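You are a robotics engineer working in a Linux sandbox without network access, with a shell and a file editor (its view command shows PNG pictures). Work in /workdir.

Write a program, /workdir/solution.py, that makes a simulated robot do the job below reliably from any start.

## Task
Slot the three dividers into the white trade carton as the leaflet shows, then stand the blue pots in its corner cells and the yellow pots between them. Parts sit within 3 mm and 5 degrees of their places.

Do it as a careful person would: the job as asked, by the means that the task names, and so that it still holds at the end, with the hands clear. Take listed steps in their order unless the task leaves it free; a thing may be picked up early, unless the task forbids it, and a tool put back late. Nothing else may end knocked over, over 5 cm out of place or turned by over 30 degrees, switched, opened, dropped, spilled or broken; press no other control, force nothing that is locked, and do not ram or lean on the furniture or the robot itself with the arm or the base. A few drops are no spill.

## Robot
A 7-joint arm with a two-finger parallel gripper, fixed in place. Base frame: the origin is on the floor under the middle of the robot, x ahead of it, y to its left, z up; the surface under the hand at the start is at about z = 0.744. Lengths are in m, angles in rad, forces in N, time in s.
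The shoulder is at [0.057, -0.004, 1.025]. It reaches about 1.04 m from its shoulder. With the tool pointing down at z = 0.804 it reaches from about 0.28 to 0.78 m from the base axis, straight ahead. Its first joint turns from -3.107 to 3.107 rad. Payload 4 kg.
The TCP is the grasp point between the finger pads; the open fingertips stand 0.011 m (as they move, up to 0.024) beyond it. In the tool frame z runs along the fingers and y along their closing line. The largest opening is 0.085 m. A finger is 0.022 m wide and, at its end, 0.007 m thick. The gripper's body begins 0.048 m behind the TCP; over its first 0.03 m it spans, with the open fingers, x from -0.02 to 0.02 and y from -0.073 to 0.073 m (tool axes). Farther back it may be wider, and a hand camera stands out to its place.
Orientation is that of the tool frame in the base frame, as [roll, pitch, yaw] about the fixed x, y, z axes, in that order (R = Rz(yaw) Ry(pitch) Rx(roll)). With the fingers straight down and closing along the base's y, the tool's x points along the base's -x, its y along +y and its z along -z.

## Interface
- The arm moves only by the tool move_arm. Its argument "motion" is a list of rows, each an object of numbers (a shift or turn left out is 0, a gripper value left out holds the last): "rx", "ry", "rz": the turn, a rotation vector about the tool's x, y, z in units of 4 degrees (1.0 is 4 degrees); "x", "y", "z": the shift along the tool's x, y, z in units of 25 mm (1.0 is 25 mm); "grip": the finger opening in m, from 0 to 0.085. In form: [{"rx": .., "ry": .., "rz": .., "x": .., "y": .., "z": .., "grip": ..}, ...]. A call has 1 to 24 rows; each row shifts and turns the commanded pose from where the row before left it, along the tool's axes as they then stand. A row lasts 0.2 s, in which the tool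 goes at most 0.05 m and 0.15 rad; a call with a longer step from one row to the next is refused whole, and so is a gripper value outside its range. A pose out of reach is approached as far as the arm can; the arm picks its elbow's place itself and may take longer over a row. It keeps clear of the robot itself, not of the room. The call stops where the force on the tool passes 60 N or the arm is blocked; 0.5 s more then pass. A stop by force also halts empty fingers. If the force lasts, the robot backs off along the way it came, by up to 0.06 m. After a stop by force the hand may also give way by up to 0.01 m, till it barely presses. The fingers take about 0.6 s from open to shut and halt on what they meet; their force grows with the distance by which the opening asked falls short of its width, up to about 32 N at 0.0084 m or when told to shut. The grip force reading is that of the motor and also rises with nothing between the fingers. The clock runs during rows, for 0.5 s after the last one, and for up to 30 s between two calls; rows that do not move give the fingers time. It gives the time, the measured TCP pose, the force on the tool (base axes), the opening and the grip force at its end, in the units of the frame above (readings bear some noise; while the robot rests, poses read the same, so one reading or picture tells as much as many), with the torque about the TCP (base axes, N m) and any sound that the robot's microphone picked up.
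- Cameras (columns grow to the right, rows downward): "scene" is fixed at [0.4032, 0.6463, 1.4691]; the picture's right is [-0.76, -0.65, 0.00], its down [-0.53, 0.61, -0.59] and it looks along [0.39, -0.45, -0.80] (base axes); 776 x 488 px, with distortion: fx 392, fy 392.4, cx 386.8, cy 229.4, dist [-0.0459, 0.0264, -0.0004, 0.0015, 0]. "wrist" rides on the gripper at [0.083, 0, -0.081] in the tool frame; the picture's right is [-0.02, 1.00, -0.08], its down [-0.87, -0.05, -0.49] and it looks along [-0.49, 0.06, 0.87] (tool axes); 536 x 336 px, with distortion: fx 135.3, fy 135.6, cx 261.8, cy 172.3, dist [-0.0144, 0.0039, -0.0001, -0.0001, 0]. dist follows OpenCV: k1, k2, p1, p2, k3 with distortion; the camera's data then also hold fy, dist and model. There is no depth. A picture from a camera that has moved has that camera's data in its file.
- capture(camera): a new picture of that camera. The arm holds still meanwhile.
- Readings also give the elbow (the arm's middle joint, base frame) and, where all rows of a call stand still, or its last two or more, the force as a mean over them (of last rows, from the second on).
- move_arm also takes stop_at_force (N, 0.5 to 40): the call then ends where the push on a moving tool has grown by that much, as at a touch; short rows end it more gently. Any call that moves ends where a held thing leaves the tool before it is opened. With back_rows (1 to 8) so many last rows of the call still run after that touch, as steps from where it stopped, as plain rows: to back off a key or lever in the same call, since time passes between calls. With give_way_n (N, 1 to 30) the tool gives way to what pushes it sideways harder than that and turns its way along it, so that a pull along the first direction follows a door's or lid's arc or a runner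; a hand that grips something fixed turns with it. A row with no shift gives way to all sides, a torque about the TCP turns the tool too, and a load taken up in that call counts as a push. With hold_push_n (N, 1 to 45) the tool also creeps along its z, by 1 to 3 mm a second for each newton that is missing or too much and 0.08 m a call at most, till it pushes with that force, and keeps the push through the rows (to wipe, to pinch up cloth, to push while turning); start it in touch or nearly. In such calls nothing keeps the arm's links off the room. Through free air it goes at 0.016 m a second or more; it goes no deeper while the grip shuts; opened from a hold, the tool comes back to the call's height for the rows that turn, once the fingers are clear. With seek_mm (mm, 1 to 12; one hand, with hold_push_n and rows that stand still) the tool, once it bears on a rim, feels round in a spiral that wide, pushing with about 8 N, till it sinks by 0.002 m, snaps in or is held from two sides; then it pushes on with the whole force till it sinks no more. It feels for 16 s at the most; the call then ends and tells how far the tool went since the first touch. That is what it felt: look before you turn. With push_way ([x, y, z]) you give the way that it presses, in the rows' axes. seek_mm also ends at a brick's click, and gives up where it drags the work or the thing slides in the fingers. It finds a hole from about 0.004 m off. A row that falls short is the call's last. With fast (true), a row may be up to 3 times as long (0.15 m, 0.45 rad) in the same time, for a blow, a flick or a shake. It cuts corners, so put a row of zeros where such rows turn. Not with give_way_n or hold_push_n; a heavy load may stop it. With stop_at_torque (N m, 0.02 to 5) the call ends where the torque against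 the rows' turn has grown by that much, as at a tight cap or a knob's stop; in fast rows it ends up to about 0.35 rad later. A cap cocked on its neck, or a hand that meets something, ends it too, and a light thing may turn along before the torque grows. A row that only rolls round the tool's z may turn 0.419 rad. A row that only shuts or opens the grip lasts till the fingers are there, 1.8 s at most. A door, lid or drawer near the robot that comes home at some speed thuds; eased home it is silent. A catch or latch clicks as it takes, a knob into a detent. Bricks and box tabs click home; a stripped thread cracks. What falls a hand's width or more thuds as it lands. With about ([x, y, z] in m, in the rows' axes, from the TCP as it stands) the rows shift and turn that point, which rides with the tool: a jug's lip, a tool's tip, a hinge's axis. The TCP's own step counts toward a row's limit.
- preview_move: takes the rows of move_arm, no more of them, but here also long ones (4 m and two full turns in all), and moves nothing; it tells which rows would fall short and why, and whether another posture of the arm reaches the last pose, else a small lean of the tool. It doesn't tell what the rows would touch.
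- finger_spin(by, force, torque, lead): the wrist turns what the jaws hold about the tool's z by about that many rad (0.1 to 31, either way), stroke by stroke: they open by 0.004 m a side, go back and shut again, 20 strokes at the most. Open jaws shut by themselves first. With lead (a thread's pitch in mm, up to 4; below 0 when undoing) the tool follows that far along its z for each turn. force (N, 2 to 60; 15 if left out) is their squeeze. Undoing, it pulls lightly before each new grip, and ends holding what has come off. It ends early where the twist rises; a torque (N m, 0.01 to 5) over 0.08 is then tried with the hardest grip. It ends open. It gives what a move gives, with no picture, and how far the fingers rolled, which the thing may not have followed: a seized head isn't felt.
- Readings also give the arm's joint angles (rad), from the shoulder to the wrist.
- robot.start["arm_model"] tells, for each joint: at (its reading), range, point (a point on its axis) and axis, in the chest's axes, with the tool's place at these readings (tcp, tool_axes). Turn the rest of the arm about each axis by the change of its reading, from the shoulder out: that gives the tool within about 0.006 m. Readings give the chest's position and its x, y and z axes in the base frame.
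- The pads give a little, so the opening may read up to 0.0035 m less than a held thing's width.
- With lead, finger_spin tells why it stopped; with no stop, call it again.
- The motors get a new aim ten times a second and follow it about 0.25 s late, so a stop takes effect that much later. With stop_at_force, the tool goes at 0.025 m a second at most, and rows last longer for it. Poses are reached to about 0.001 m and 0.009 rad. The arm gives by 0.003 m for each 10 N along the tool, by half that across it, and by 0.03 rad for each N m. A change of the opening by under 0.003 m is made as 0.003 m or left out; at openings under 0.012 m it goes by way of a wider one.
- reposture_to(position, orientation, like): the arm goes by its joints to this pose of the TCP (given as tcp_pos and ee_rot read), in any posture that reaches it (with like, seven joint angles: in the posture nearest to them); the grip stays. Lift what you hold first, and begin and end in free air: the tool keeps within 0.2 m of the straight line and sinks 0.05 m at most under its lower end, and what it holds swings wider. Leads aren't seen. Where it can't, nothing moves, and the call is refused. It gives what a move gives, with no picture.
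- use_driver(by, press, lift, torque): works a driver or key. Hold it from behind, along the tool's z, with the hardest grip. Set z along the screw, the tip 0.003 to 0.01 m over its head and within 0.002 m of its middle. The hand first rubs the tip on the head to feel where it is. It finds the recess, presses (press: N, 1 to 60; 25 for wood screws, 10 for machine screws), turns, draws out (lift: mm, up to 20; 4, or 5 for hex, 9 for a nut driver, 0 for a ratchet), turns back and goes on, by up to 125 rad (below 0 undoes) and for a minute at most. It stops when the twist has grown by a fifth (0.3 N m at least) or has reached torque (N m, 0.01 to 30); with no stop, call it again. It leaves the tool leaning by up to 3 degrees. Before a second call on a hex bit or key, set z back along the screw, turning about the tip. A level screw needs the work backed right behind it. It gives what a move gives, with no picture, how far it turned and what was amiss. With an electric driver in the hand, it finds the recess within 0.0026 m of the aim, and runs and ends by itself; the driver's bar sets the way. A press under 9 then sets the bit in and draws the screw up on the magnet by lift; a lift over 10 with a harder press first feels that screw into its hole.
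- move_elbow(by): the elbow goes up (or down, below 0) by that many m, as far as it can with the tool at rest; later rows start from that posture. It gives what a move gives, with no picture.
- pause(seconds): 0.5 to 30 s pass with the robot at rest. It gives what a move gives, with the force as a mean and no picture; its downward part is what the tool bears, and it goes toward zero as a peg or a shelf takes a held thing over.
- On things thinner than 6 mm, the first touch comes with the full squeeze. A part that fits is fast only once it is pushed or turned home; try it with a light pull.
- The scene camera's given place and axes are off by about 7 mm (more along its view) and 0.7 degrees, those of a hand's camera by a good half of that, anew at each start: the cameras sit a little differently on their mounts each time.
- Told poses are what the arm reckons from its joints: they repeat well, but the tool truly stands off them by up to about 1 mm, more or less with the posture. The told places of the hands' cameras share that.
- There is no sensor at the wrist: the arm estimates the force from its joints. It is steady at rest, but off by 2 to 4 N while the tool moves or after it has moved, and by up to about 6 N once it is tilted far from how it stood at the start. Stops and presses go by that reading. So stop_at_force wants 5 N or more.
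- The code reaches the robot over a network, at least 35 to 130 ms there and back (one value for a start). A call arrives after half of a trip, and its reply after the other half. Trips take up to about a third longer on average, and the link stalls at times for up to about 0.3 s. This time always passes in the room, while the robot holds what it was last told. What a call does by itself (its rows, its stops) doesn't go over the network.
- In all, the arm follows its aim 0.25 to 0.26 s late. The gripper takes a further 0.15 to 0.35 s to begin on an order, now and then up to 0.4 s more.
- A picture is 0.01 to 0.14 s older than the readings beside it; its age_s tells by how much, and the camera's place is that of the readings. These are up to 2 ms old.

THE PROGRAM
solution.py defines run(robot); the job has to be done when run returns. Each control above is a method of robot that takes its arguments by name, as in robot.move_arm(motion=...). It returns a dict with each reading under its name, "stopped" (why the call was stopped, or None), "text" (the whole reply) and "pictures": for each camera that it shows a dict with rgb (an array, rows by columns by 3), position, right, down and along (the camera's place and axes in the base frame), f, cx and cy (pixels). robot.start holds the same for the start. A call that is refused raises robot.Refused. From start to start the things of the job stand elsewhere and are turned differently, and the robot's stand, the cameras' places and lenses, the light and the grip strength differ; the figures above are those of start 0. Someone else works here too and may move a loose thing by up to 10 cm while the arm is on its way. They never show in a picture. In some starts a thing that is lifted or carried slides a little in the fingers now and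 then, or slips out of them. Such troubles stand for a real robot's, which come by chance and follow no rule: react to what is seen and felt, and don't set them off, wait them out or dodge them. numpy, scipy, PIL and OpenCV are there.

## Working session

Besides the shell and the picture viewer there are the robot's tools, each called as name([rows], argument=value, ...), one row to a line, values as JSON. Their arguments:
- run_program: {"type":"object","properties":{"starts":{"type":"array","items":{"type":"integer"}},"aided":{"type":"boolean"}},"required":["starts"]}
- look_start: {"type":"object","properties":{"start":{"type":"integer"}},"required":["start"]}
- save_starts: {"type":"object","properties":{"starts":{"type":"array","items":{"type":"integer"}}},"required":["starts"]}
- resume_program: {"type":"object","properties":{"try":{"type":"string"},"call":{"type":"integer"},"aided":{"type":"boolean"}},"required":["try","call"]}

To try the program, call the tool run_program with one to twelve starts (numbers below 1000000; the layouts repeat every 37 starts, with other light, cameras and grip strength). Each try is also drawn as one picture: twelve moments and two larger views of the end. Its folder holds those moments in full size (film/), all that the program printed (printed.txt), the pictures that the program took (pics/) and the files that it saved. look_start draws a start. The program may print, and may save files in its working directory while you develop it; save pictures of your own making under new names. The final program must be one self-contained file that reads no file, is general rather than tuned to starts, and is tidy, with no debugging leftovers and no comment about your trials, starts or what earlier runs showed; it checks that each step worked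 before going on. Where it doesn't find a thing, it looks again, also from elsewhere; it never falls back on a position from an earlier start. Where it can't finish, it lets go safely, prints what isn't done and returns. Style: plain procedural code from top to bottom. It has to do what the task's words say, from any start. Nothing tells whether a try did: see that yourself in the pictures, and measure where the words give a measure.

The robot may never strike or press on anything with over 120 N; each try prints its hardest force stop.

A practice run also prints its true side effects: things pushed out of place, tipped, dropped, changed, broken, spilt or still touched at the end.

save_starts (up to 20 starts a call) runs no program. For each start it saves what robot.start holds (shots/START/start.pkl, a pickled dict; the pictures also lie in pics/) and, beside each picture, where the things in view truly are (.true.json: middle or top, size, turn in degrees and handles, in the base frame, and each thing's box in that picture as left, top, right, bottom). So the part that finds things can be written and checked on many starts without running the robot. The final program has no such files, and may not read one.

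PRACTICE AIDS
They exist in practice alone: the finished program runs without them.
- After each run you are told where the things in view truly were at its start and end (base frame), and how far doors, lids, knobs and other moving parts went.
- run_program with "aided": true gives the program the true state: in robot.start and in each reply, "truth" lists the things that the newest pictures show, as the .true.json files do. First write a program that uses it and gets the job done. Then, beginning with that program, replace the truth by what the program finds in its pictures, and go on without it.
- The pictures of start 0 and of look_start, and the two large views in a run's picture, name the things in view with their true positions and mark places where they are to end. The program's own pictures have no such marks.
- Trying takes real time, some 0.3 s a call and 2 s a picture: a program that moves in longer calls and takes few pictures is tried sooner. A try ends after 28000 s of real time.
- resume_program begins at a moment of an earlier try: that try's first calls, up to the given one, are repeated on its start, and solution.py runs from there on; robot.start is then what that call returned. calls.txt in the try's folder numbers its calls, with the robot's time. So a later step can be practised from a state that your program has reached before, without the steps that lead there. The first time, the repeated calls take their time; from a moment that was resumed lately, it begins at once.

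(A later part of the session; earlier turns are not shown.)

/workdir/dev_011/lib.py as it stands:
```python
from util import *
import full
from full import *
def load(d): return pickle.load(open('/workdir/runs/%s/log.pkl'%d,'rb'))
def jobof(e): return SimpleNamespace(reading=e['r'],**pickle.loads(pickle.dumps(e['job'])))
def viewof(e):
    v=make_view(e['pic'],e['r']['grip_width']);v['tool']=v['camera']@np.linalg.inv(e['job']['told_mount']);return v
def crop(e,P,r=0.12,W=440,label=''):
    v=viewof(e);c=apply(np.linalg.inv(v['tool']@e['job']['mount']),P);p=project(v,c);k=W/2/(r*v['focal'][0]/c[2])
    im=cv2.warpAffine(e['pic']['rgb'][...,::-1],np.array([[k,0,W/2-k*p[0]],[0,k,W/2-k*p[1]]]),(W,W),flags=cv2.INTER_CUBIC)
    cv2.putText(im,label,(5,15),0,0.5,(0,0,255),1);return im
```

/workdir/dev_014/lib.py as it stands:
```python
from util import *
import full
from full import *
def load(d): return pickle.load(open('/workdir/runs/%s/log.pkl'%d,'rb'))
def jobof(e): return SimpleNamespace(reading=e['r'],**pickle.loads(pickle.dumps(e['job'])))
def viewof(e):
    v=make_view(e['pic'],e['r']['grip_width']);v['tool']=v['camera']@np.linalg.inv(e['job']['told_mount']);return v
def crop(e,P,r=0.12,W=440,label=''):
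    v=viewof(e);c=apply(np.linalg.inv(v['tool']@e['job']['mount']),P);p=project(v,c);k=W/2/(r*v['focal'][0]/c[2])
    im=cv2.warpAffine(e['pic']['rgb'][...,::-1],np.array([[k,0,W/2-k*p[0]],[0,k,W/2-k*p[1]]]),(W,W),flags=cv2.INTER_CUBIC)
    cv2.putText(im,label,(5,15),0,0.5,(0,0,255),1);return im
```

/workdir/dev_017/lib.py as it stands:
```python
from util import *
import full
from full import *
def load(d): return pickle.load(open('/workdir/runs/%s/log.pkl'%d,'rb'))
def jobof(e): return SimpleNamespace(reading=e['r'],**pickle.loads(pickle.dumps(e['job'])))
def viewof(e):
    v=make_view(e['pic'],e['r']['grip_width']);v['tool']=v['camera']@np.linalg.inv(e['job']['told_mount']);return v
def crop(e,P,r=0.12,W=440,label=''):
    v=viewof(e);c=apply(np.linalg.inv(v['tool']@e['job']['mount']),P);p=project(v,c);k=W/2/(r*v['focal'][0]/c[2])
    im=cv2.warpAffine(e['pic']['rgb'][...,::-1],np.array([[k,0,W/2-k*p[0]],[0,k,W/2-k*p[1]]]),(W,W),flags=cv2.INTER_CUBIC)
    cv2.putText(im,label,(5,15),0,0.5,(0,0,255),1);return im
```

```bash
cd /workdir; sed -n 1,300p dev/p4_task.py
```

```text
# ---------------------------------------------------------------- taking and placing

def cheapest(choices):
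    return min(choices, key=lambda choice: choice[0])


def placing_poses(job, name, in_hand):
    """The tool's poses that bring a held part to its seat, the easiest first. Pots go in with the fingers diagonal."""
    yaws = (0, np.pi) if name in range(3) else np.pi / 4 + np.arange(4) * np.pi / 2
    poses = [job.carton @ seat(job, name) @ standing(0, 0, 0, yaw) @ np.linalg.inv(in_hand) for yaw in yaws]
    now = lean_and_yaw(tool_pose(job.reading))[1]
    return sorted(poses, key=lambda pose: strain(raised(pose, 0.065)) + 0.5 * abs(lean_and_yaw(pose)[1] - now))


def height_over(job, goal):
    return job.reading["tcp_pos"][2] - goal[2, 3]


def take_hold(job, name, pose, grip, width, opening=0.0):
    """Shuts the fingers on a part of that width; grip is the tool's pose in the part's frame."""
    set_grip(job, opening)
    along, _, height = apply(np.linalg.inv(pose), job.reading["tcp_pos"]) - grip[:3, 3]
    job.held, job.in_hand, job.taken_from = name, np.linalg.inv(frame((along, 0, height)) @ grip), pose
    job.span = max(opening + 0.0012, width - 0.006), width + 0.003
    check_hold(job)


def grasp(job, name, pose, grip, lead_in=()):
    """Brings the open fingers round a part, by way of the poses in lead_in, and shuts them."""
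    path = [*lead_in, pose @ grip]
    move(job, backed(path[0], 0.034))
    if not move(job, backed(path[0], 0.004), step=0.004, stop_at_force=7):
        move(job, backed(path[0], 0.04))
        raise Setback("the fingers do not get round the part")
    follow(job, path)
    take_hold(job, name, pose, grip, CARD if name in range(3) else 2 * POT_RADIUS * job.scale)


def release(job, opening):
    job.held = None
    set_grip(job, opening)
    move(job, raised(tool_pose(job.reading), 0.04), step=0.008)


def look_in(job, name):
    """A view of the held part well over its place; a divider is shifted so that its end shows against the white floor."""
    home = placing_poses(job, name, job.in_hand)[0]
    goal = raised(home, DEPTH * job.scale + 0.05)
    if name in range(3):
        eye, corner = (goal @ job.mount)[:3, 3], apply(goal @ job.in_hand, (-LENGTHS[name] / 2, 0, 0))
        behind = eye + (corner - eye) * (job.table - eye[2]) / (corner[2] - eye[2])
        goal = frame((apply(home @ job.in_hand, (-LENGTHS[name] / 4, 0, 0)) - behind) * [1, 1, 0]) @ goal
    travel(job, goal)
    return look(job)


def hover(job, name):
    """Brings the held part just over its place; gives the tool's pose at which it will be home."""
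    rim = DEPTH * job.scale
    track_carton(job, [look_in(job, name)], {name: [0.0007, 0.0003, 0.0025, 0.003, 0.003, 0.004]} if name in range(3) else {})
    goal = placing_poses(job, name, job.in_hand)[0]
    move(job, reachable(raised(goal, rim + 0.045)))
    if not move(job, raised(goal, rim + 0.008), step=0.004, stop_at_force=9):
        print("NOTE hover stopped", height_over(job, goal) - rim)  # DEV
        if height_over(job, goal) < rim + 0.018:
            job.in_hand = job.in_hand @ frame(-UP * (height_over(job, goal) - rim + 0.002))
        raise Setback("the part meets something over the carton")
    track_carton(job, [look(job)], {})
    return placing_poses(job, name, job.in_hand)[0]


def overview(job):
    """A view from right above the carton."""
    rise(job)
    here = tool_pose(job.reading)
    twist = np.degrees(lean_and_yaw(here)[1] - bearing(here[:3, 3]))
    return look_at(job, job.carton[:3, 3], np.clip(twist, -300, -30), 0.19)


def inspect(job, views, name, spread):
    """The pose of a part in the carton relative to its seat, or None where it does not show there."""
    job.inside[name] = seat(job, name)
    share = track_carton(job, views, {name: spread})[name]
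    offset = np.linalg.inv(seat(job, name)) @ job.inside[name]
    print("inspect", name, np.round(offset[:3, 3] * 1000, 2), np.round(np.degrees(offset[1, 0]), 1), round(share, 2))  # DEV
    return offset if share > 0.4 else None


def put_back(job):
    """Sets what is still held down where it was taken from."""
    if job.held is not None:
        goal = job.taken_from @ np.linalg.inv(job.in_hand)
        travel(job, raised(goal, 0.09))
        move(job, goal, step=0.004, stop_at_force=6)
        release(job, job.reading["grip_width"] + 0.014)


# ---------------------------------------------------------------- dividers

def divider_grip(job, index, pose, yaws=(0, np.pi)):
    """The divider's pose once the fingers hold it, and the tool's pose on it: upright, unless only a slant reaches it."""
    choices = []
    for yaw, pitch in itertools.product(yaws, range(-24, 25, 4)):
        upright = raised(standing(*apply(pose, UP * 0.006), heading(pose[:3, 0]) + yaw), -0.006)
        grip = backed(frame(UP * (DIVIDER_HEIGHT * job.scale - PINCH_DEPTHS[index])) @ hand(0, np.radians(pitch)), PINCH)
        later = min(strain(raised(goal, 0.065)) for goal in placing_poses(job, index, np.linalg.inv(grip)))
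        for roll in range(-10, 11):
            held = leaned(upright, np.radians(roll), 0.006)
            twist = lean_and_yaw(held @ grip)[1] - bearing(pose[:3, 3])
            choices.append((10 * (strain(held @ raised(grip, 0.05)) + later) + abs(pitch) / 4 + 2 * abs(roll) - 0.1 * twist, held, grip))
    return cheapest(choices)[1:]


def find_stock(job):
    """Finds the block and looks at its dividers from both sides."""
    block = seek(job, "the divider block", functools.partial(find_block, job), job.stock["block"][:3, 3] if job.stock else None)
    views = look_across(job, block[:3, 3], heading(block[:3, 1]))
    result = settle(job, views, stocked(job, views, block), {"block": [0.003, 0.003, 0.0005, 0, 0, 0.03]})
    job.stock, job.stock_views = stocked(job, views, result.poses["block"]), job.close_views + views
    if result.shares["block"] < 0.5:
        raise Setback("the divider block does not stay in place")
    job.stock = refine(job, views, job.stock, {index: GROOVE_PLAY for index in range(3) if index in job.stock}, (4, 3, 2, 2)).poses


def take_divider(job, index):
    find_stock(job)
    held, grip = divider_grip(job, index, job.stock[index])
    travel(job, backed(held @ grip, 0.05), grip=0.024)
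    result = settle(job, [look(job)], job.stock, {"block": NUDGE})
    shift = result.poses["block"] @ np.linalg.inv(job.stock["block"])
    print("pre", result.shares, np.round((shift @ held - held)[:3, 3] * 1000, 2))  # DEV
    if result.shares["block"] < 0.55 or np.linalg.norm((shift @ held - held)[:3, 3]) > 0.004:
        raise Setback("the divider block does not stay in place")
    grasp(job, index, shift @ held, grip)
    move(job, shift @ held @ raised(grip, 0.05), step=0.008)


def regrip(job):
    """Presses the held divider level on the block, beside the long groove, and takes it anew by its middle."""
    index, old_grip = job.held, np.linalg.inv(job.in_hand)
    lanes = [job.stock["block"] @ standing(0, 0.028 * job.scale, BLOCK[2] * job.scale, yaw) for yaw in (0, np.pi)]
    held, grip = divider_grip(job, index, min(lanes, key=lambda lane: strain(raised(lane @ old_grip, 0.06))), (0,))
    goal = reachable(held @ old_grip)
    travel(job, raised(goal, 0.07))
    move(job, reachable(raised(goal, 0.04)))
    if move(job, raised(goal, -0.023), step=0.0028, stop_at_force=13):
        raise Setback("the block is not under the divider")
    print("NOTE regrip", height_over(job, goal))  # DEV
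    job.held, job.stock[index], job.astray[index] = None, held, held[:3, 3]
    set_grip(job, 0.012)
    move(job, held @ grip, step=0.004)
    take_hold(job, index, held, grip, CARD)
    move(job, held @ raised(grip, 0.05), step=0.008)
    job.in_hand = job.in_hand @ frame((-overhang(job, look_in(job, index)), 0, 0))


def locate_stray(job, index):
    """Looks again from where the block was seen before the divider got away, then closely at the divider."""
    rise(job)
    views = []
    for earlier in job.stock_views:
        move_freely(job, earlier["tool"], grip=WIDE_OPEN)
        views.append(look(job))
    shift = settle(job, views, scenery(job, index), {"block": NUDGE}).poses["block"] @ np.linalg.inv(job.stock["block"])
    job.stock = {name: shift @ pose for name, pose in job.stock.items()}
    pose = find_stray(job, views, index)
    views += look_across(job, apply(pose, UP * DIVIDER_HEIGHT / 2), heading(pose[:3, 0]) + 1.2)
    guesses = [leaned(pose, flip + lean, DIVIDER_HEIGHT / 2 * job.scale) for flip in (0, np.pi) for lean in np.linspace(-0.3, 0.3, 5)]
    results = [refine(job, views, {**scenery(job), index: guess}, {index: TUMBLE}, (4, 3, 2, 2)) for guess in guesses if guess[2, 2] > -0.7]
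    best = max(results, key=lambda result: merit(result, index))
    print("NOTE stray", [round(float(r.shares[index]), 2) for r in results], np.round(apply(best.poses[index], UP * 0.025 * job.scale), 4), round(np.degrees(np.arccos(best.poses[index][2, 2]))))  # DEV
    if best.shares[index] < 0.5:
        raise Setback("the divider is not to be seen")
    job.stock[index], job.astray[index] = best.poses[index], best.poses[index][:3, 3]


def fork_grip(job, index):
    """The best way to straddle a divider's top edge and swing it up about its foot: held pose, grip, opening and path; or None."""
    choices, others = [(np.inf, None)], scenery(job, index)
    alongs, height = GRIP_PLACES * LENGTHS[index] * job.scale, DIVIDER_HEIGHT * job.scale
    for yaw, roll, pitch, along, depth in itertools.product((0, np.pi), range(-60, 61, 15), (0, -16, 16), alongs, (0.022, 0.016, 0.009)):
        pose = job.stock[index] @ standing(0, 0, 0, yaw)
        swing = np.radians(roll) - np.arctan2(pose[2, 1], pose[2, 2])
        if abs(swing) < (0.3 if depth < 0.01 else 1.1 if pose[2, 2] > 0.25 else 0.65):
            held, opening = leaned(pose, swing), max(0.022, 0.015 + depth * abs(np.tan(swing)))
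            grip = backed(frame((along, 0, height - depth + 0.006)) @ hand(0, np.radians(pitch)), fingertip(0) - 0.006)
            path = []
            for angle in np.linspace(swing, 0, 13):
                aside = max(0.0, height * abs(np.sin(angle)) - opening / 2 + (0.0 if path else 0.007))
                path.append(held @ frame((0, aside * np.sign(swing), height * (np.cos(angle) - 1))) @ grip)
            trouble = max(hardship(job, tool, opening, others) for tool in path[::6])
            cost = trouble + 10 * swing ** 2 + abs(roll) / 8 + abs(pitch) / 8 + 8 * abs(along) / alongs[-1] - 600 * depth
            if trouble < 10:
                choices.append((cost, (held, grip, opening, path)))
                if cost == cheapest(choices)[0]: fork_grip.last = dict(trouble=round(float(trouble), 1), roll=roll, swing=round(np.degrees(swing)), pitch=pitch, along=round(float(along), 3), depth=depth)  # DEV
    return cheapest(choices)[1]


def drag_clear(job, index, middle):
    """Draws a fallen divider away from what it lies against: by its upper edge if it lies aslant, else by its face."""
    pose, others = job.stock[index], scenery(job, index)
    points = np.vstack([apply(scaled(other, job.scale), shape_of(name)["edges"][:, :3]) for name, other in others.items()])
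    lower, upper = sorted((pose[:3, 3], 2 * middle - pose[:3, 3]), key=lambda edge: edge[2])
    away = min((middle - points[points[:, 2] > lower[2] + 0.01]) * [1, 1, 0], key=np.linalg.norm)
    aslant = upper[2] - lower[2] > 0.012
    way = standing(0, 0, 0, heading(lower - upper if aslant else away))[:3, 0]
    spot = frame(upper - 0.013 * way if aslant else middle)
    tool = min((reachable(backed(spot @ hand(heading(pose[:3, 0]) + yaw), fingertip(0))) for yaw in (0, np.pi)), key=strain)
    travel(job, raised(tool, 0.03), grip=0)
    move(job, raised(tool, -0.012), step=0.002, stop_at_force=5)
    start = raised(tool_pose(job.reading), 0.0015)
    path = [reachable(frame(way * distance) @ start) for distance in np.linspace(0, 0.03, 20)]
    follow(job, path, **({"stop_at_force": 8} if aslant else {"hold_push_n": 7}))
    move(job, raised(tool_pose(job.reading), 0.04))


def lay_on_pot(job, index):
    """Takes a divider that lies flat by its edges and lays it on the outermost pot, with its top edge standing free."""
    def find(views, around, radius):
        return min((pose for _, pose in find_pots(job, views, around, radius)), key=lambda pose: pose[:2, 3].sum(), default=None)

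    height, pose = DIVIDER_HEIGHT * job.scale, job.stock[index]
    opening, middle = height + 0.012, apply(pose, UP * height / 2)
    flat = leaned(standing(*middle, heading(pose[:3, 2]) + np.pi / 2), np.pi / 2) @ frame(-UP * height / 2)
    tools = [backed(frame(apply(flat, (along, -CARD / 2, height / 2))) @ hand(heading(flat[:3, 0]) + yaw, pitch), fingertip(opening))
             for along in GRIP_PLACES * LENGTHS[index] * job.scale for pitch in (0, -0.15, 0.15, -0.3, 0.3) for yaw in (0, np.pi)]
    trouble, tool = cheapest((hardship(job, raised(tool, 0.009), opening, scenery(job, index)), tool) for tool in tools)
    print("NOTE edge grip", trouble)  # DEV
    if trouble > 10 or abs(pose[2, 2]) > 0.25:
        drag_clear(job, index, middle)
        raise Setback("there is no room for the fingers round the divider")
    lid = apply(seek(job, "a pot", find, None), UP * POT_HEIGHT * job.scale)
    travel(job, raised(tool, 0.05), grip=opening)
    move(job, raised(tool, 0.02))
    move(job, raised(tool, -0.008), step=0.002, stop_at_force=6)
    move(job, raised(tool_pose(job.reading), 0.001))
    grip = np.linalg.inv(flat) @ raised(tool, fingertip(height) - fingertip(opening))
    take_hold(job, index, flat, grip, height, height - 0.004)
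    laid = leaned(standing(*lid, bearing(lid) - np.radians(30)), np.pi / 2) @ frame((0, CARD / 2, 0.012 - height / 2))
    travel(job, raised(laid @ grip, 0.03))
    move(job, laid @ grip, step=0.003, stop_at_force=6)
    job.stock[index], job.astray[index] = laid, lid
    release(job, opening)


def recover_divider(job, index):
    """Takes up a divider that has left the fingers."""
    locate_stray(job, index)
    if index == 1 and job.stock[1][2, 2] > 0.25 and not fork_grip(job, 1):
        # It leans on its twin, which is taken in its stead.
        job.stock[1], job.stock[2], job.astray[2] = job.stock[2], job.stock[1], job.astray[1]
    if not fork_grip(job, index):
        lay_on_pot(job, index)
    way = fork_grip(job, index)
    if not way:
        raise Setback("the divider is out of reach")
    held, grip, opening, path = way
    print("NOTE fork", fork_grip.last)  # DEV
    travel(job, backed(path[0], 0.05), grip=opening)
    grasp(job, index, held, grip, path)
    move(job, reachable(raised(held @ grip, 0.06)), step=0.008)
    take_posture(job)
    regrip(job)


def sway_in(job, goal):
    """Lowers the long divider with a small to and fro, so that each end finds the gap between its ribs."""
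    along, across = (goal @ job.in_hand)[:3, :2].T
    path = [frame(UP * height + 0.002 * across * np.sin(k * np.pi / 3) + 0.0015 * along * np.sin(k * 0.45)) @ goal
            for k, height in enumerate(DEPTH * job.scale + np.linspace(0.006, -0.008, 94))]
    if follow(job, path + [raised(goal, DEPTH * job.scale - 0.008)] * 2, stop_at_force=10):
        move(job, raised(goal, -0.003), step=0.002, stop_at_force=6)


def tip_in(job, goal):
    """Lowers a short divider one corner first; that nudges its wall, which leaves all the play for the other corner."""
    rim, length = DEPTH * job.scale, LENGTHS[1] * job.scale

    def posed(end, along, height, far_end_lift):
        corner = np.array([end * length / 2, 0, 0])
        tilted = frame(corner + (end * along, 0, height), (0, end * far_end_lift / length, 0)) @ frame(-corner)
        return goal @ job.in_hand @ tilted @ np.linalg.inv(job.in_hand)

    end = min((1, -1), key=lambda end: wrist_distance(posed(end, 0, rim, 0.016)))
    move(job, posed(end, -0.004, rim + 0.008, 0.016))
    stages = np.vstack([np.linspace((-0.004, rim + 0.005, 0.016), (-0.004, rim - 0.007, 0.016), 12),
                        np.linspace((-0.004, rim - 0.007, 0.016), (0.002, rim - 0.007, 0.015), 6),
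                        np.linspace((0.002, rim - 0.007, 0.014), (0.003, rim - 0.008, 0.0), 12)])
    if follow(job, [posed(end, *stage) for stage in stages], stop_at_force=10):
        move(job, posed(end, 0.0025, -0.003, 0), step=0.002, stop_at_force=6)


def press_home(job, index):
    """Presses on a divider's middle with the shut fingertips; tells whether they feel it at the right height."""
    touch = frame(UP * (DIVIDER_HEIGHT * job.scale + fingertip(0))) @ hand(0)
    goal = placing_poses(job, index, np.linalg.inv(touch))[0]
    travel(job, raised(goal, 0.04))
    set_grip(job, 0)
```

```bash
cd /workdir; sed -n 300,560p dev/p4_task.py; cat dev/harness.py; cat dev/x4.py; cat dev/t39.py; cat dev/t40.py
```

```text
    set_grip(job, 0)
    for force in (6, 12, 20):
        move(job, raised(goal, -0.005), step=0.003, stop_at_force=force)
        proud = height_over(job, goal)
        print("proud", proud)  # DEV
        move(job, raised(goal, proud + 0.01))
        if proud < 0.002:
            break
    return -0.0035 < proud < 0.0025


def square_divider(job, index):
    """Checks how a short divider stands; a pinch on one half turns it square to the long one."""
    offset = inspect(job, [overview(job)], index, SLOT_PLAY)
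    job.inside[index] = seat(job, index)
    if offset is None or abs(offset[1, 0]) > np.radians(2.5):
        grip = frame((CELL / 2 * job.scale, 0, DIVIDER_HEIGHT * job.scale + fingertip(0) - 0.008)) @ hand(0)
        goal = placing_poses(job, index, np.linalg.inv(grip))[0]
        travel(job, raised(goal, 0.025), grip=0.024)
        move(job, raised(goal, 0.02))
        if move(job, goal, step=0.003, stop_at_force=6):
            set_grip(job, 0)
        release(job, 0.016)
        raise Setback("it seems to stand askew")


def slot_divider(job, index):
    if index not in job.inside:
        if job.held is None:
            (recover_divider if index in job.astray else take_divider)(job, index)
        goal = hover(job, index)
        (sway_in if index == 0 else tip_in)(job, goal)
        print("left over", height_over(job, goal))  # DEV
        # The fingertips meet the long divider before a short one is home, so that one is let go early.
        if height_over(job, goal) > (0.025 if index == 0 else 0.032):
            regrip(job)
            raise Setback("it does not go in")
        track_carton(job, [look(job)], {})
        job.inside[index] = seat(job, index)
        release(job, 0.016)
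    if not press_home(job, index):
        if inspect(job, [overview(job)], index, SLOT_PLAY) is None:
            del job.inside[index]
        raise Setback("it is not home")


# ---------------------------------------------------------------- pots

def pot_grip(job, cell, pose, yaws, others):
    """The pot's pose, turned so that the fingers come down clear of its neighbours, and the tool's pose on it."""
    choices = []
    for pitch in (0, -8, 8, -16, 16):
        grip = frame(UP * (POT_HEIGHT * job.scale - 0.008)) @ hand(0, np.radians(pitch)) @ frame(-UP * PINCH)
        later = min(strain(raised(goal, 0.08)) for goal in placing_poses(job, cell, np.linalg.inv(grip)))
        for held in (standing(*pose[:3, 3], yaw) for yaw in yaws):
            gaps = [np.linalg.norm(np.maximum(abs(apply(np.linalg.inv(held), other[:3, 3])[:2]) - [0.013, 0.042], 0)) for other in others]
            crowding = 1000 * max(0.0, 0.008 + POT_RADIUS - min(gaps, default=1.0))
            twist = lean_and_yaw(held @ grip)[1] - bearing(pose[:3, 3])
            choices.append((10 * (strain(held @ raised(grip, 0.05)) + later) + crowding + abs(pitch) / 4 + abs(twist + 2) / 2, held, grip))
    return cheapest(choices)[1:]


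def choose_pot(job):
    """Colour and pose of the pot to take next: one that has dropped on the carton comes first, one that lies on the bench last."""
    wanted = [colour for cell, colour in POT_COLOURS.items() if cell not in job.inside]

    def find(views, around, radius):
        pots = find_pots(job, views, around, radius)
        if job.trouble or not pots:
            pots += find_fallen_pots(job, views, around, radius)
            for floor in (FLOOR + DIVIDER_HEIGHT, FLOOR + POT_HEIGHT):
                pots += find_pots(job, views, job.carton[:3, 3], 0.08, floor * job.scale)
        job.pots = sorted((pot for pot in pots if pot[0] in wanted), key=lambda pot: (
            not over_carton(job, pot[1]), pot[1][2, 2] < 0.99, wanted.index(pot[0]), np.linalg.norm(pot[1][:2, 3] - around[:2])))
        return job.pots[0][1] if job.pots else None

    known = ([job.carton] if job.trouble else []) + [pose for _, pose in job.pots] + job.vacant
    seek(job, "a pot", find, known[0][:3, 3] if known else None)
    return job.pots.pop(0)


def take_pot(job, colour, pose):
    """Takes up a standing pot for the next cell of its colour, unless it has dropped into such a cell."""
    cells = [cell for cell in POT_COLOURS if cell not in job.inside and POT_COLOURS[cell] == colour]
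    for cell in cells:
        if np.linalg.norm((job.carton @ seat(job, cell) - pose)[:3, 3]) < 0.01:
            job.inside[cell] = seat(job, cell)
            return
    cell = cells[0]
    others = [other for _, other in job.pots] + [other for name, other in scenery(job).items() if name in POT_COLOURS]
    held, grip = pot_grip(job, cell, pose, np.radians(np.arange(0, 360, 10)), others)
    travel(job, backed(held @ grip, 0.045), grip=2 * POT_RADIUS * job.scale + (0.008 if over_carton(job, pose) else 0.016))
    result = refine(job, [look(job)], {cell: held}, {cell: SLIDE})
    print("pre", result.shares, np.round((result.poses[cell] - held)[:3, 3] * 1000, 2))  # DEV
    if result.shares[cell] < 0.45 or np.linalg.norm((result.poses[cell] - held)[:3, 3]) > 0.004:
        raise Setback("the pot does not stay in place")
    grasp(job, cell, result.poses[cell], grip)
    if not over_carton(job, pose):
        job.vacant.append(pose)
    move(job, raised(tool_pose(job.reading), 0.05), step=0.008)


def righting_grip(job, pose, opening, others):
    """A fallen pot's pose as it is taken and as it is set down on the tray, and the tool's slanting pose on it.

    Where no grip stands it up at once, it is first laid down across the arm's bearing.
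    """
    def awkwardness(tool):
        if tool[2, 2] > -0.2 or abs(tool[2, 1]) > 0.4:
            return np.inf
        trouble = max(hardship(job, backed(tool, distance), opening, others) for distance in (0, 0.04))
        return trouble + 300 * max(0.0, 0.41 - wrist_distance(tool)) + 2 * (1 + tool[2, 2]) + 10 * abs(tool[2, 1])

    def best_turn(stances, grip, step):
        turned = [stance @ standing(0, 0, 0, yaw) for stance in stances for yaw in np.radians(range(90, 450, step))]
        return cheapest([(np.inf, None)] + [(awkwardness(stance @ grip), stance) for stance in turned])

    def roomy(stances):
        axis = np.outer((0.01, 0.04, 0.065), UP)
        return [stance for stance in stances if all(
            gap(shape_of(name)["boxes"], apply(np.linalg.inv(other) @ stance, axis)) > 0.03 for name, other in others.items())][:3]

    places = job.vacant or [standing(*pose[:2, 3], job.table)]
    lying = [leaned(standing(*raised(place, POT_RADIUS)[:3, 3], bearing(place[:3, 3]) + yaw), np.pi / 2) @ frame(-UP * POT_HEIGHT / 2)
             for place in places for yaw in (0, np.pi)]
    choices = [(20, None)]
    for pitch, side, depth in itertools.product(range(30, 121, 15), (-1, 1), (0.016, 0.038, 0.058)):
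        grip = backed(frame(UP * (POT_HEIGHT * job.scale - depth)) @ hand(0, side * np.radians(pitch)), PINCH)
        taking, held = best_turn([pose], grip, 15)
        for cost, stances, step in ((taking + 60 * depth, places, 20), (taking + 60 * depth + 8, lying, 180)):
            if cost < cheapest(choices)[0]:
                leaving, left = best_turn(roomy(stances), grip, step)
                choices.append((cost + leaving, (held, left, grip)))
                if cheapest(choices)[0] == cost + leaving: righting_grip.last = (side * pitch, depth, step, round(float(taking), 1), round(float(leaving), 1))  # DEV
    if not cheapest(choices)[1]:
        raise Setback("there is no room for the fingers round the fallen pot")
    print("NOTE right", righting_grip.last)  # DEV
    return cheapest(choices)[1]


def right_pot(job, pose):
    """Takes up a pot that lies on its side and stands it on a place of the tray that has become free."""
    middle = apply(pose, UP * POT_HEIGHT / 2)
    others = {**scenery(job), **{("beside", k): other for k, (_, other) in enumerate(job.pots)}}
    views = job.close_views + (look_closely(job, middle, 4) if over_carton(job, pose) else look_across(job, middle, bearing(middle) + np.pi / 2))
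    result = settle(job, views, {**others, WHOLE_POT: pose}, {WHOLE_POT: TUMBLE})
    print("NOTE fallen", round(result.shares[WHOLE_POT], 2)); right_pot.check(job, result.poses[WHOLE_POT]) if hasattr(right_pot, "check") else 0  # DEV
    if result.shares[WHOLE_POT] < 0.5:
        raise Setback("the fallen pot does not stay in place")
    for place in job.vacant[:1]:
        views = look_closely(job, place[:3, 3])
        pots = find_pots(job, views, place[:3, 3], 0.22) + find_fallen_pots(job, views, place[:3, 3], 0.22)
        others.update({("on the tray", k): other for k, (_, other) in enumerate(pots) if np.linalg.norm((other - pose)[:3, 3]) > 0.02})
    opening = 2 * POT_RADIUS * job.scale + 0.012
    held, left, grip = righting_grip(job, result.poses[WHOLE_POT], opening, others)
    travel(job, backed(held @ grip, 0.05), grip=opening)
    grasp(job, WHOLE_POT, held, grip)
    job.taken_from = left
    take_posture(job)
    put_back(job)


def set_pot_down(job, cell, goal):
    move(job, raised(goal, height_over(job, goal)))
    if move(job, raised(goal, 0.006), step=0.004, stop_at_force=6):
        move(job, raised(goal, 0.005))
        move(job, raised(goal, -0.002), step=0.002, stop_at_force=6)
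    print("left over", height_over(job, goal))  # DEV
    if height_over(job, goal) > 0.025:
        raise Setback("the pot does not go into its cell")
    job.inside[cell] = seat(job, cell)
    release(job, 2 * POT_RADIUS * job.scale + 0.008)


def centre_pot(job, cell):
    """Takes hold of a pot in its cell again and sets it down in the middle."""
    diagonals = heading(job.carton[:3, 0]) + np.pi / 4 + np.arange(4) * np.pi / 2
    held, grip = pot_grip(job, cell, job.carton @ job.inside[cell], diagonals, [])
    travel(job, backed(held @ grip, 0.045), grip=2 * POT_RADIUS * job.scale + 0.008)
    grasp(job, cell, held, grip)
    move(job, held @ raised(grip, 0.008), step=0.004)
    set_pot_down(job, cell, placing_poses(job, cell, job.in_hand)[0])


def fill_cells(job, count):
    """Packs pots until that many stand in their cells."""
    put_back(job)
    while sum(cell in job.inside for cell in POT_COLOURS) < count:
        colour, pose = choose_pot(job)
        if pose[2, 2] < 0.99:
            right_pot(job, pose)
            raise Setback("a pot has fallen over")
        take_pot(job, colour, pose)
        if job.held is not None:
            set_pot_down(job, job.held, hover(job, job.held))
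    views = [overview(job)]
    for cell in [cell for cell in POT_COLOURS if cell in job.inside]:
        place = job.carton @ seat(job, cell)
        if pot_colour(job, views, place, LID) != POT_COLOURS[cell] and inspect(job, views, cell, SLIDE) is None:
            del job.inside[cell]
            raise Setback("a pot is not in its cell")


def centre_pots(job):
    put_back(job)
    rise(job)
    views = [look_at(job, job.carton[:3, 3], twist, 0.19) for twist in (-30, -210)]
    offsets = {cell: inspect(job, views, cell, SLIDE) for cell in POT_COLOURS}
    if any(offset is None for offset in offsets.values()):
        raise Setback("a pot does not stand properly in its cell")
    off_middle = [cell for cell, offset in offsets.items() if np.linalg.norm(offset[:2, 3]) > 0.0022]
    for cell in off_middle:
        centre_pot(job, cell)
    if off_middle:
        raise Setback("a pot is off the middle of its cell")


# ---------------------------------------------------------------- the job

def attempt(job, step, *arguments):
    """Does a step, and again after each setback; gives None once it has worked, or else the last trouble."""
    job.trouble = None
    for _ in range(12):
        try:
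            if job.trouble:
                take_posture(job)
            return step(job, *arguments)
        except (Setback, job.robot.Refused) as setback:
            print("SETBACK", arguments or (9,), setback)  # DEV
            job.trouble = str(setback)
    return job.trouble


def run(robot):
    mount = np.linalg.inv(tool_pose(robot.start)) @ make_view(robot.start["pictures"]["wrist"], WIDE_OPEN)["camera"]
    job = SimpleNamespace(robot=robot, reading=robot.start, trouble=None,
                          told_mount=mount, mount=mount, scale=1.0, table=NOMINAL_TABLE, gauged=False, close_views=[],
                          carton=None, inside={}, stock={}, stock_views=[], pots=[], tints={}, vacant=[], astray={},
                          held=None, in_hand=None, span=None, taken_from=None)
    run.job = job  # DEV
    steps = [("finding the carton", gauge, ())]
    steps += [(f"the {name} divider", slot_divider, (index,)) for index, name in enumerate(("long", "first short", "second short"))]
    steps += [(f"squaring short divider {index}", square_divider, (index,)) for index in (1, 2)]
    steps += [(f"pot {count} of 6", fill_cells, (count,)) for count in range(1, 7)]
    steps += [("centring the pots", centre_pots, ())]
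    attempt(job, take_posture)
    for number, (title, step, arguments) in enumerate(steps, 1):
        trouble = attempt(job, step, *arguments)
        if trouble:
            print(f"Not done: {title}: {trouble}.")
            attempt(job, put_back)
            if step not in (square_divider, centre_pots):
                print(f"Not begun: {', '.join(title for title, _, _ in steps[number:])}.")
                break
    attempt(job, take_posture)


# ---- DEV harness
import pickle, traceback, time
LOG = []; MOVES = []
_run = run
class Proxy:
    def __init__(s, r): s.r = r; s.start = r.start; s.Refused = r.Refused; s.n = 0
    def __getattr__(s, k):
        def call(**kw):
            x = getattr(s.r, k)(**kw); s.n += 1
            fr = [f.name for f in traceback.extract_stack()[:-1] if f.name in globals() and f.name not in ('run', 'persist', 'look', 'follow')]
            if k == 'capture':
                j = run.job
                LOG.append(dict(tag='/'.join(fr), n=s.n, pic=x['pictures'][kw['camera']], truth=x.get('truth'), r={a: b for a, b in j.reading.items() if a != 'pictures'},
                                job=pickle.loads(pickle.dumps({a: b for a, b in vars(j).items() if a not in ('robot', 'reading', 'close_views', 'stock_views')}))))
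                print('[%d] pic %d %s t=%.0f' % (s.n, len(LOG) - 1, LOG[-1]['tag'], j.reading['t']))
            elif x.get('stopped') or 'out of reach' in x['text'] or 'thud' in x['text']:
                print('[%d] STOP' % s.n, '/'.join(fr), (x.get('stopped') or [l for l in x['text'].split('\n') if 'out of reach' in l or 'thud' in l][0])[:110], x['wrist_force'], x['wrist_torque'], x['grip_width'], x['joint angles'])
            if k != 'capture':
                MOVES.append(dict(n=s.n, tag='/'.join(fr), **{a: b for a, b in x.items() if a != 'pictures'}))
            return x
        return call
def run(robot):
    t = time.process_time()
    try: (globals().get('experiment') or _run)(Proxy(robot))
    except Exception: print('CRASH', traceback.format_exc())
    finally:
        Proxy(robot).capture(camera='wrist')
        pickle.dump(MOVES, open('moves.pkl', 'wb')); pickle.dump(LOG, open('log.pkl', 'wb'))
        print('END t', run.job.reading['t'], 'cpu', time.process_time() - t, 'pics', len(LOG))
        print(' ' * 2600)
# injected pot drops
_take_pot = take_pot; _takes = []
def take_pot(job, colour, pose):
    _take_pot(job, colour, pose)
    if job.held is None: return
    _takes.append(1)
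    rng = np.random.default_rng(int(job.robot.start['pictures']['wrist']['f'] * 1000) + len(_takes))
    if len(_takes) not in (1, 4, 6): return
    cell = job.held; rise(job); here = tool_pose(job.reading)
    way = (job.carton - here)[:3, 3] * [1, 1, 0]
    if len(_takes) == 4: here = reachable(frame(way * rng.uniform(0.4, 1.0)) @ here); move(job, here)
    way /= np.linalg.norm(way); lateral = rng.choice([0.04, 0.1]); job.held = None
    move(job, reachable(frame(way * lateral) @ here), step=lateral / 5, grip=0.05)
    set_grip(job, 0); job.held = cell; check_hold(job)
def _check(job, p):
    c = apply(p, UP * 0.0375 * job.scale)
    print('NOTE err', np.round(1000 * min((c - t['centre'] for t in LOG[-1]['truth'] if t['name'].endswith('pot')), key=np.linalg.norm), 1))
right_pot.check = _check
_attempt = attempt
def attempt(job, step, *a):
    seen = []
    def limited(job, *a):
        seen.append(job.trouble)
        if len(seen) > 5 and len(set(seen[-5:])) == 1: raise RuntimeError('stuck')
        return step(job, *a)
    return _attempt(job, limited, *a)
from t35 import *
import t28,io,contextlib
def allcases(part):
    for name,E,kind in cases(('018',),part):
        if E[0]['n']>170: yield name,E,kind
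    for name,E,kind in t28.cases():
        if int(name[5:].split(':')[0])%2==part: yield name,E,kind
tints={};R=[]
for name,E,kind in allcases(int(sys.argv[1])):
    job=jobof(E[0]);views=[viewof(e) for e in E];T=list({tuple(t['centre']):t for e in E for t in e['truth'] if t['name'].endswith('pot')}.values())
    job.tints=tints.setdefault(name.split(':')[0],{})
    if name[0]=='s': job.inside={}
    around,radius=((0.55,0.15),0.55) if kind=='survey' else (apply(views[1]['tool'],job.mount[:3,3]+0.22*np.array([-.2,0,.98])),0.16)
    with contextlib.redirect_stdout(io.StringIO()) as f:
        if len(job.tints)<2 or kind=='close': find_pots(job,views,around,radius)
        find_fallen_pots(job,views,around,radius)
    C=[(np.array(l.split('[')[1].split(']')[0].split(),float)+UP*job.table,*map(float,l.split()[-2:])) for l in f.getvalue().split('\n') if 'fallen?' in l]
    R.append((name,kind,around,T,C,job.table))
pickle.dump(R,open('/tmp/fp%s.pkl'%sys.argv[1],'wb'))cat: dev/t40.py: No such file or directory
```

```bash
cd /workdir; ls /tmp/bash_jobs.1000/37150ce48f92/; cat /tmp/bash_jobs.1000/37150ce48f92/stdout; ps aux | grep t39 | head; ls -la /tmp/fp*; cat dev/t35.py; cat dev/t28.py | head -30
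```

```text
pid
stderr
stdout
waiter
agent    15217  0.0  0.0   4320  2684 ?        S    17:58   0:00 grep t39
-rw-r--r-- 1 agent agent 121543 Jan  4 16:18 /tmp/fp0.pkl
-rw-r--r-- 1 agent agent  94165 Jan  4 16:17 /tmp/fp1.pkl
from lib import *
def cases(runs,part):
  for n,d in enumerate(sorted(sum([glob.glob('runs/%s_*/log.pkl'%r) for r in runs],[]))):
    if n%2!=part: continue
    L=load(d[5:-8]);i=0;seen=[]
    while i<len(L)-3:
        t=L[i]['tag']
        if 'pot' in t and 'seek' in t and t.endswith('look_at') and L[i+1]['tag']==t: E,kind=L[i:i+2],'close'
        elif 'pot' in t and t.endswith('survey') and L[i+2]['tag']==t: E,kind=L[i:i+3],'survey'
        else: i+=1;continue
        i+=len(E);key=np.r_[E[1]['r']['tcp_pos'],len(E[0]['job']['inside'])]
        if any(np.linalg.norm(key-s)<.02 for s in seen): continue
        seen.append(key);yield d[5:-8].replace('start','')+':%d'%E[0]['n'],E,kind
if __name__=='__main__':
  R=[]
  for name,E,kind in cases(('012','018'),int(sys.argv[1])):
    job=jobof(E[0]);views=[viewof(e) for e in E];T=[t for e in E for t in e['truth'] if t['name'].endswith('pot')]
    around,radius=((0.55,0.15),0.55) if kind=='survey' else (apply(views[1]['tool'],job.mount[:3,3]+0.22*np.array([-.2,0,.98])),0.16)
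    filled=[(job.carton @ job.inside[cell])[:2, 3] for cell in POT_COLOURS if cell in job.inside]
    for sc, pose in search(job, scan(job, views, around, radius), pot_shape(UP)["edges"][::2], [frame(UP * TRAY_FLOOR)], 20):
        colour = pot_colour(job, views, pose, LID)
        if colour and all(np.linalg.norm(pose[:2, 3] - place) > 0.035 for place in filled):
            r = refine(job, views, {"pot": pose}, {"pot": [0.004, 0.004, 0.001, 0, 0, 0]}, (4, 3, 2));p=r.poses['pot']
            if r.shares['pot']<0.45: continue
            w = refine(job, views, {WHOLE_POT: p}, {WHOLE_POT: [0]*6}, (2,))
            ring=[(0.017*np.cos(a),0.017*np.sin(a),POT_HEIGHT) for a in np.arange(24)*np.pi/12]
            m=tint(job,views,p,LID);S=[sample(job,v,apply(scaled(p,job.scale),ring)[None]) for v in views];C=np.vstack([c[s] for c,s in S]);C=C/np.maximum(C.mean(1,keepdims=True),1)
            t=min(T,key=lambda t:np.linalg.norm(t['centre']-apply(p,UP*.0375)));e=np.linalg.norm(t['centre']-apply(p,UP*.0375))
            R.append(dict(name=name,kind=kind,sc=sc,s=r.shares['pot'],n=r.counts['pot'],w=w.shares[WHOLE_POT],u=np.mean(np.linalg.norm(C-m,axis=1)<0.3*np.linalg.norm(m-1)) if len(C) else 0,seen=len(C)/24/len(views),true=e<.008 and t['tilt']<15,e=e,off=np.linalg.norm(p[:2,3]-np.array(around)[:2]),dz=p[2,3]-pose[2,3]))
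  pickle.dump(R,open('/tmp/sp%s.pkl'%sys.argv[1],'wb'))
from lib import *
def cases():
  for d in sorted(glob.glob('runs/014_*/log.pkl')):
    L=load(d[5:-8])
    i=0
    while i<len(L)-1:
        if L[i]['tag']=='experiment/look_at' and L[i+1]['tag']=='experiment/look_at':
            yield d[9:-8]+':%d'%i,L[i:i+2],'close';i+=2
        elif L[i]['tag']=='experiment/survey':
            yield d[9:-8]+':%d'%i,L[i:i+3],'survey';i+=3
        else: i+=1
if __name__=='__main__':
  ims=[];seen=[]
  for name,E,kind in cases():
    e=E[0]
    for t in e['truth']:
        if t['name'].endswith('pot') and t['tilt']>10 and not any(np.linalg.norm(np.subtract(t['centre'],s))<.01 for s in seen):
            seen.append(t['centre']);ims.append(crop(e,t['centre'],0.13,300,name+' %d'%t['tilt']))
  print(len(ims))
  ims+= [np.zeros_like(ims[0])]*(-len(ims)%5)
  cv2.imwrite('dev/c.png',np.vstack([np.hstack(ims[i:i+5]) for i in range(0,min(len(ims),20),5)]))
```

```bash
cd /workdir; cat /tmp/bash_jobs.1000/37150ce48f92/stdout | cut -c1-900; cat /tmp/bash_jobs.1000/37150ce48f92/stderr | tail -5; cat dev/t40.py
```

```text
close [0, 0, 0.71, 0.73, 0.75, 0.78, 0.8, 0.81, 0.82, 0.82, 0.83, 0.83, 0.83, 0.85, 0.85, 0.85, 0.85, 0.85, 0.86, 0.86, 0.86, 0.87, 0.88, 0.88, 0.88, 0.89, 0.89, 0.89, 0.89, 0.9, 0.9, 0.9, 0.9, 0.9, 0.9, 0.91, 0.91, 0.91, 0.92, 0.92, 0.93, 0.93, 0.93, 0.94, 0.94, 0.94, 0.94, 0.94, 0.95, 0.95]
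survey [0, 0, 0, 0, 0, 0, 0, 0, 0, 0, 0, 0, 0, 0, 0, 0, 0, 0, 0, 0.54, 0.58, 0.74, 0.75, 0.76, 0.76, 0.76, 0.77, 0.79, 0.8, 0.81, 0.81, 0.82, 0.84, 0.84, 0.84, 0.84, 0.85, 0.86, 0.86, 0.86, 0.87, 0.88, 0.88, 0.89, 0.9, 0.91, 0.93]
0.89 018_9:894 c 53 d36 t89 z20
0.87 018_9:886 c 58 d36 t89 z20
0.84 018_9:339 c 74 d36 t89 z20
0.78 018_15:386 c 99 d147 t0 z30
0.76 start30:49 s 105 d170 t0 z30
0.76 018_11:479 s 86 d214 t0 z30
0.76 018_11:479 s 85 d227 t0 z30
0.75 018_34:244 c 105 d45 t0 z69
0.75 018_15:386 c 114 d147 t0 z30
0.75 018_13:448 s 65 d145 t103 z30
0.74 start31:53 s 87 d187 t0 z30
0.74 start31:45 s 88 d196 t0 z30
0.74 start30:49 s 103 d161 t0 z30
0.74 018_9:343 c 59 d36 t89 z20
0.74 018_13:491 c 48 d146 t103 z40
0.74 018_13:439 c 99 d118 t103 z40
0.73 018_34:244 c 110 d45 t0 z69
0.73 018_11:430 c 37 d58 t0 z79
0.72 start31:63 s 88 d168 t79 z30
0.72 start31:53 s 88 d206 t0 z30
0.72 018_6:186 s 64 d192 t0 z30
0.72 018_13:448 s 65 d145 t103 z30
from lib import *
A={'close':[],'survey':[]};F=[]
for name,kind,around,T,C,table in sum([pickle.load(open('/tmp/fp%d.pkl'%i,'rb')) for i in (0,1)],[]):
    for t in T:
        if t['tilt']>20 and t['centre'][2]>.7 and (kind=='survey' or np.linalg.norm(np.subtract(t['centre'][:2],around[:2]))<.06):
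            A[kind].append(max([s for p,n,s in C if np.linalg.norm(p-t['centre'])<.015],default=0))
    for p,n,s in C:
        d,t=min(((np.linalg.norm(p-t['centre']),t) for t in T),key=lambda a:a[0])
        if s>0.56 and (d>.015 or t['tilt']<20): F.append((s,name,kind[0],int(n),'d%d'%(d*1000),'t%d'%t['tilt'],'z%d'%((p[2]-table)*1000)))
for k in A: print(k,sorted(A[k]))
for f in sorted(F)[::-1][:22]: print(*f)
```

```bash
cd /workdir; cat dev/lib.py; cat > dev/t41.py <<'E'
from lib import *
F=[];M=[]
for name,kind,around,T,C,table in sum([pickle.load(open('/tmp/fp%d.pkl'%i,'rb')) for i in (0,1)],[]):
    for t in T:
        if t['tilt']>20 and t['centre'][2]>.7 and (kind=='survey' or np.linalg.norm(np.subtract(t['centre'][:2],around[:2]))<.06):
            if max([s for p,n,s in C if np.linalg.norm(p-t['centre'])<.015],default=0)<.62: M.append((name,kind,t['name'],t['centre'],t['tilt']))
    for p,n,s in C:
        d,t=min(((np.linalg.norm(p-t['centre']),t) for t in T),key=lambda a:a[0])
        if s>0.62 and (d>.015 or t['tilt']<20): F.append((s,name,kind[0],tuple(p),int(n)))
print(len(F))
for m in M: print(m)
ims=[];seen=[]
for s,name,k,p,n in sorted(F)[::-1]:
    run,i=name.split(':')
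    if any(r==run and np.linalg.norm(np.subtract(p,q))<.015 for r,q in seen): continue
    seen.append((run,p))
    if run[0]=='s': L=load('014_'+run);e=L[int(i)]
    else: L=load(run.replace('_','_start'));e=[e for e in L if e['n']==int(i)][0]
    ims.append(crop(e,p,0.11,300,'%s %s %.2f'%(name,k,s)))
    if len(ims)==20: break
ims+= [np.zeros_like(ims[0])]*(-len(ims)%5)
cv2.imwrite('dev/c.png',np.vstack([np.hstack(ims[i:i+5]) for i in range(0,min(len(ims),20),5)]))
E
python dev/t41.py
```

```text
from util import *
import full
from full import *
def load(d): return pickle.load(open('/workdir/runs/%s/log.pkl'%d,'rb'))
def jobof(e): return SimpleNamespace(reading=e['r'],**pickle.loads(pickle.dumps(e['job'])))
def viewof(e):
    v=make_view(e['pic'],e['r']['grip_width']);v['tool']=v['camera']@np.linalg.inv(e['job']['told_mount']);return v
def crop(e,P,r=0.12,W=440,label=''):
    v=viewof(e);c=apply(np.linalg.inv(v['tool']@e['job']['mount']),P);p=project(v,c);k=W/2/(r*v['focal'][0]/c[2])
    im=cv2.warpAffine(e['pic']['rgb'][...,::-1],np.array([[k,0,W/2-k*p[0]],[0,k,W/2-k*p[1]]]),(W,W),flags=cv2.INTER_CUBIC)
    cv2.putText(im,label,(5,15),0,0.5,(0,0,255),1);return im
114
('018_23:390', 'survey', 'blue tab pot', [0.579, 0.18, 0.807], 42)
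('018_6:360', 'survey', 'blue tab pot', [0.627, 0.136, 0.759], 89)
('018_6:367', 'survey', 'blue tab pot', [0.627, 0.136, 0.759], 89)
('start32:77', 'survey', 'blue tab pot', [0.529, -0.357, 0.762], 82)
('start32:77', 'survey', 'yellow sleeve pot', [0.542, -0.232, 0.758], 89)
('start34:47', 'close', 'yellow sleeve pot', [0.476, 0.162, 0.77], 89)
('018_13:274', 'survey', 'blue tab pot', [0.45, 0.224, 0.755], 89)
('018_13:274', 'survey', 'yellow sleeve pot', [0.702, 0.073, 0.762], 103)
('018_13:362', 'survey', 'blue tab pot', [0.719, -0.015, 0.762], 102)
('018_13:362', 'survey', 'yellow sleeve pot', [0.702, 0.073, 0.762], 103)
('018_13:448', 'survey', 'blue tab pot', [0.719, -0.015, 0.762], 102)
('018_13:448', 'survey', 'yellow sleeve pot', [0.702, 0.073, 0.762], 103)
('018_13:455', 'survey', 'blue tab pot', [0.719, -0.015, 0.762], 102)
('018_13:455', 'survey', 'yellow sleeve pot', [0.702, 0.073, 0.762], 103)
('018_13:462', 'survey', 'blue tab pot', [0.719, -0.015, 0.762], 102)
('018_13:462', 'survey', 'yellow sleeve pot', [0.702, 0.073, 0.762], 103)
('018_13:491', 'close', 'blue tab pot', [0.719, -0.015, 0.762], 102)
('start27:61', 'survey', 'blue tab pot', [0.469, -0.164, 0.78], 78)
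('start31:63', 'survey', 'blue tab pot', [0.692, -0.085, 0.777], 79)
('start35:45', 'survey', 'yellow sleeve pot', [0.764, -0.031, 0.773], 82)
('start35:55', 'survey', 'yellow sleeve pot', [0.764, -0.031, 0.773], 82)
('start35:65', 'survey', 'yellow sleeve pot', [0.766, -0.03, 0.773], 81)
('start5:49', 'survey', 'blue tab pot', [0.524, -0.084, 0.763], 90)
```

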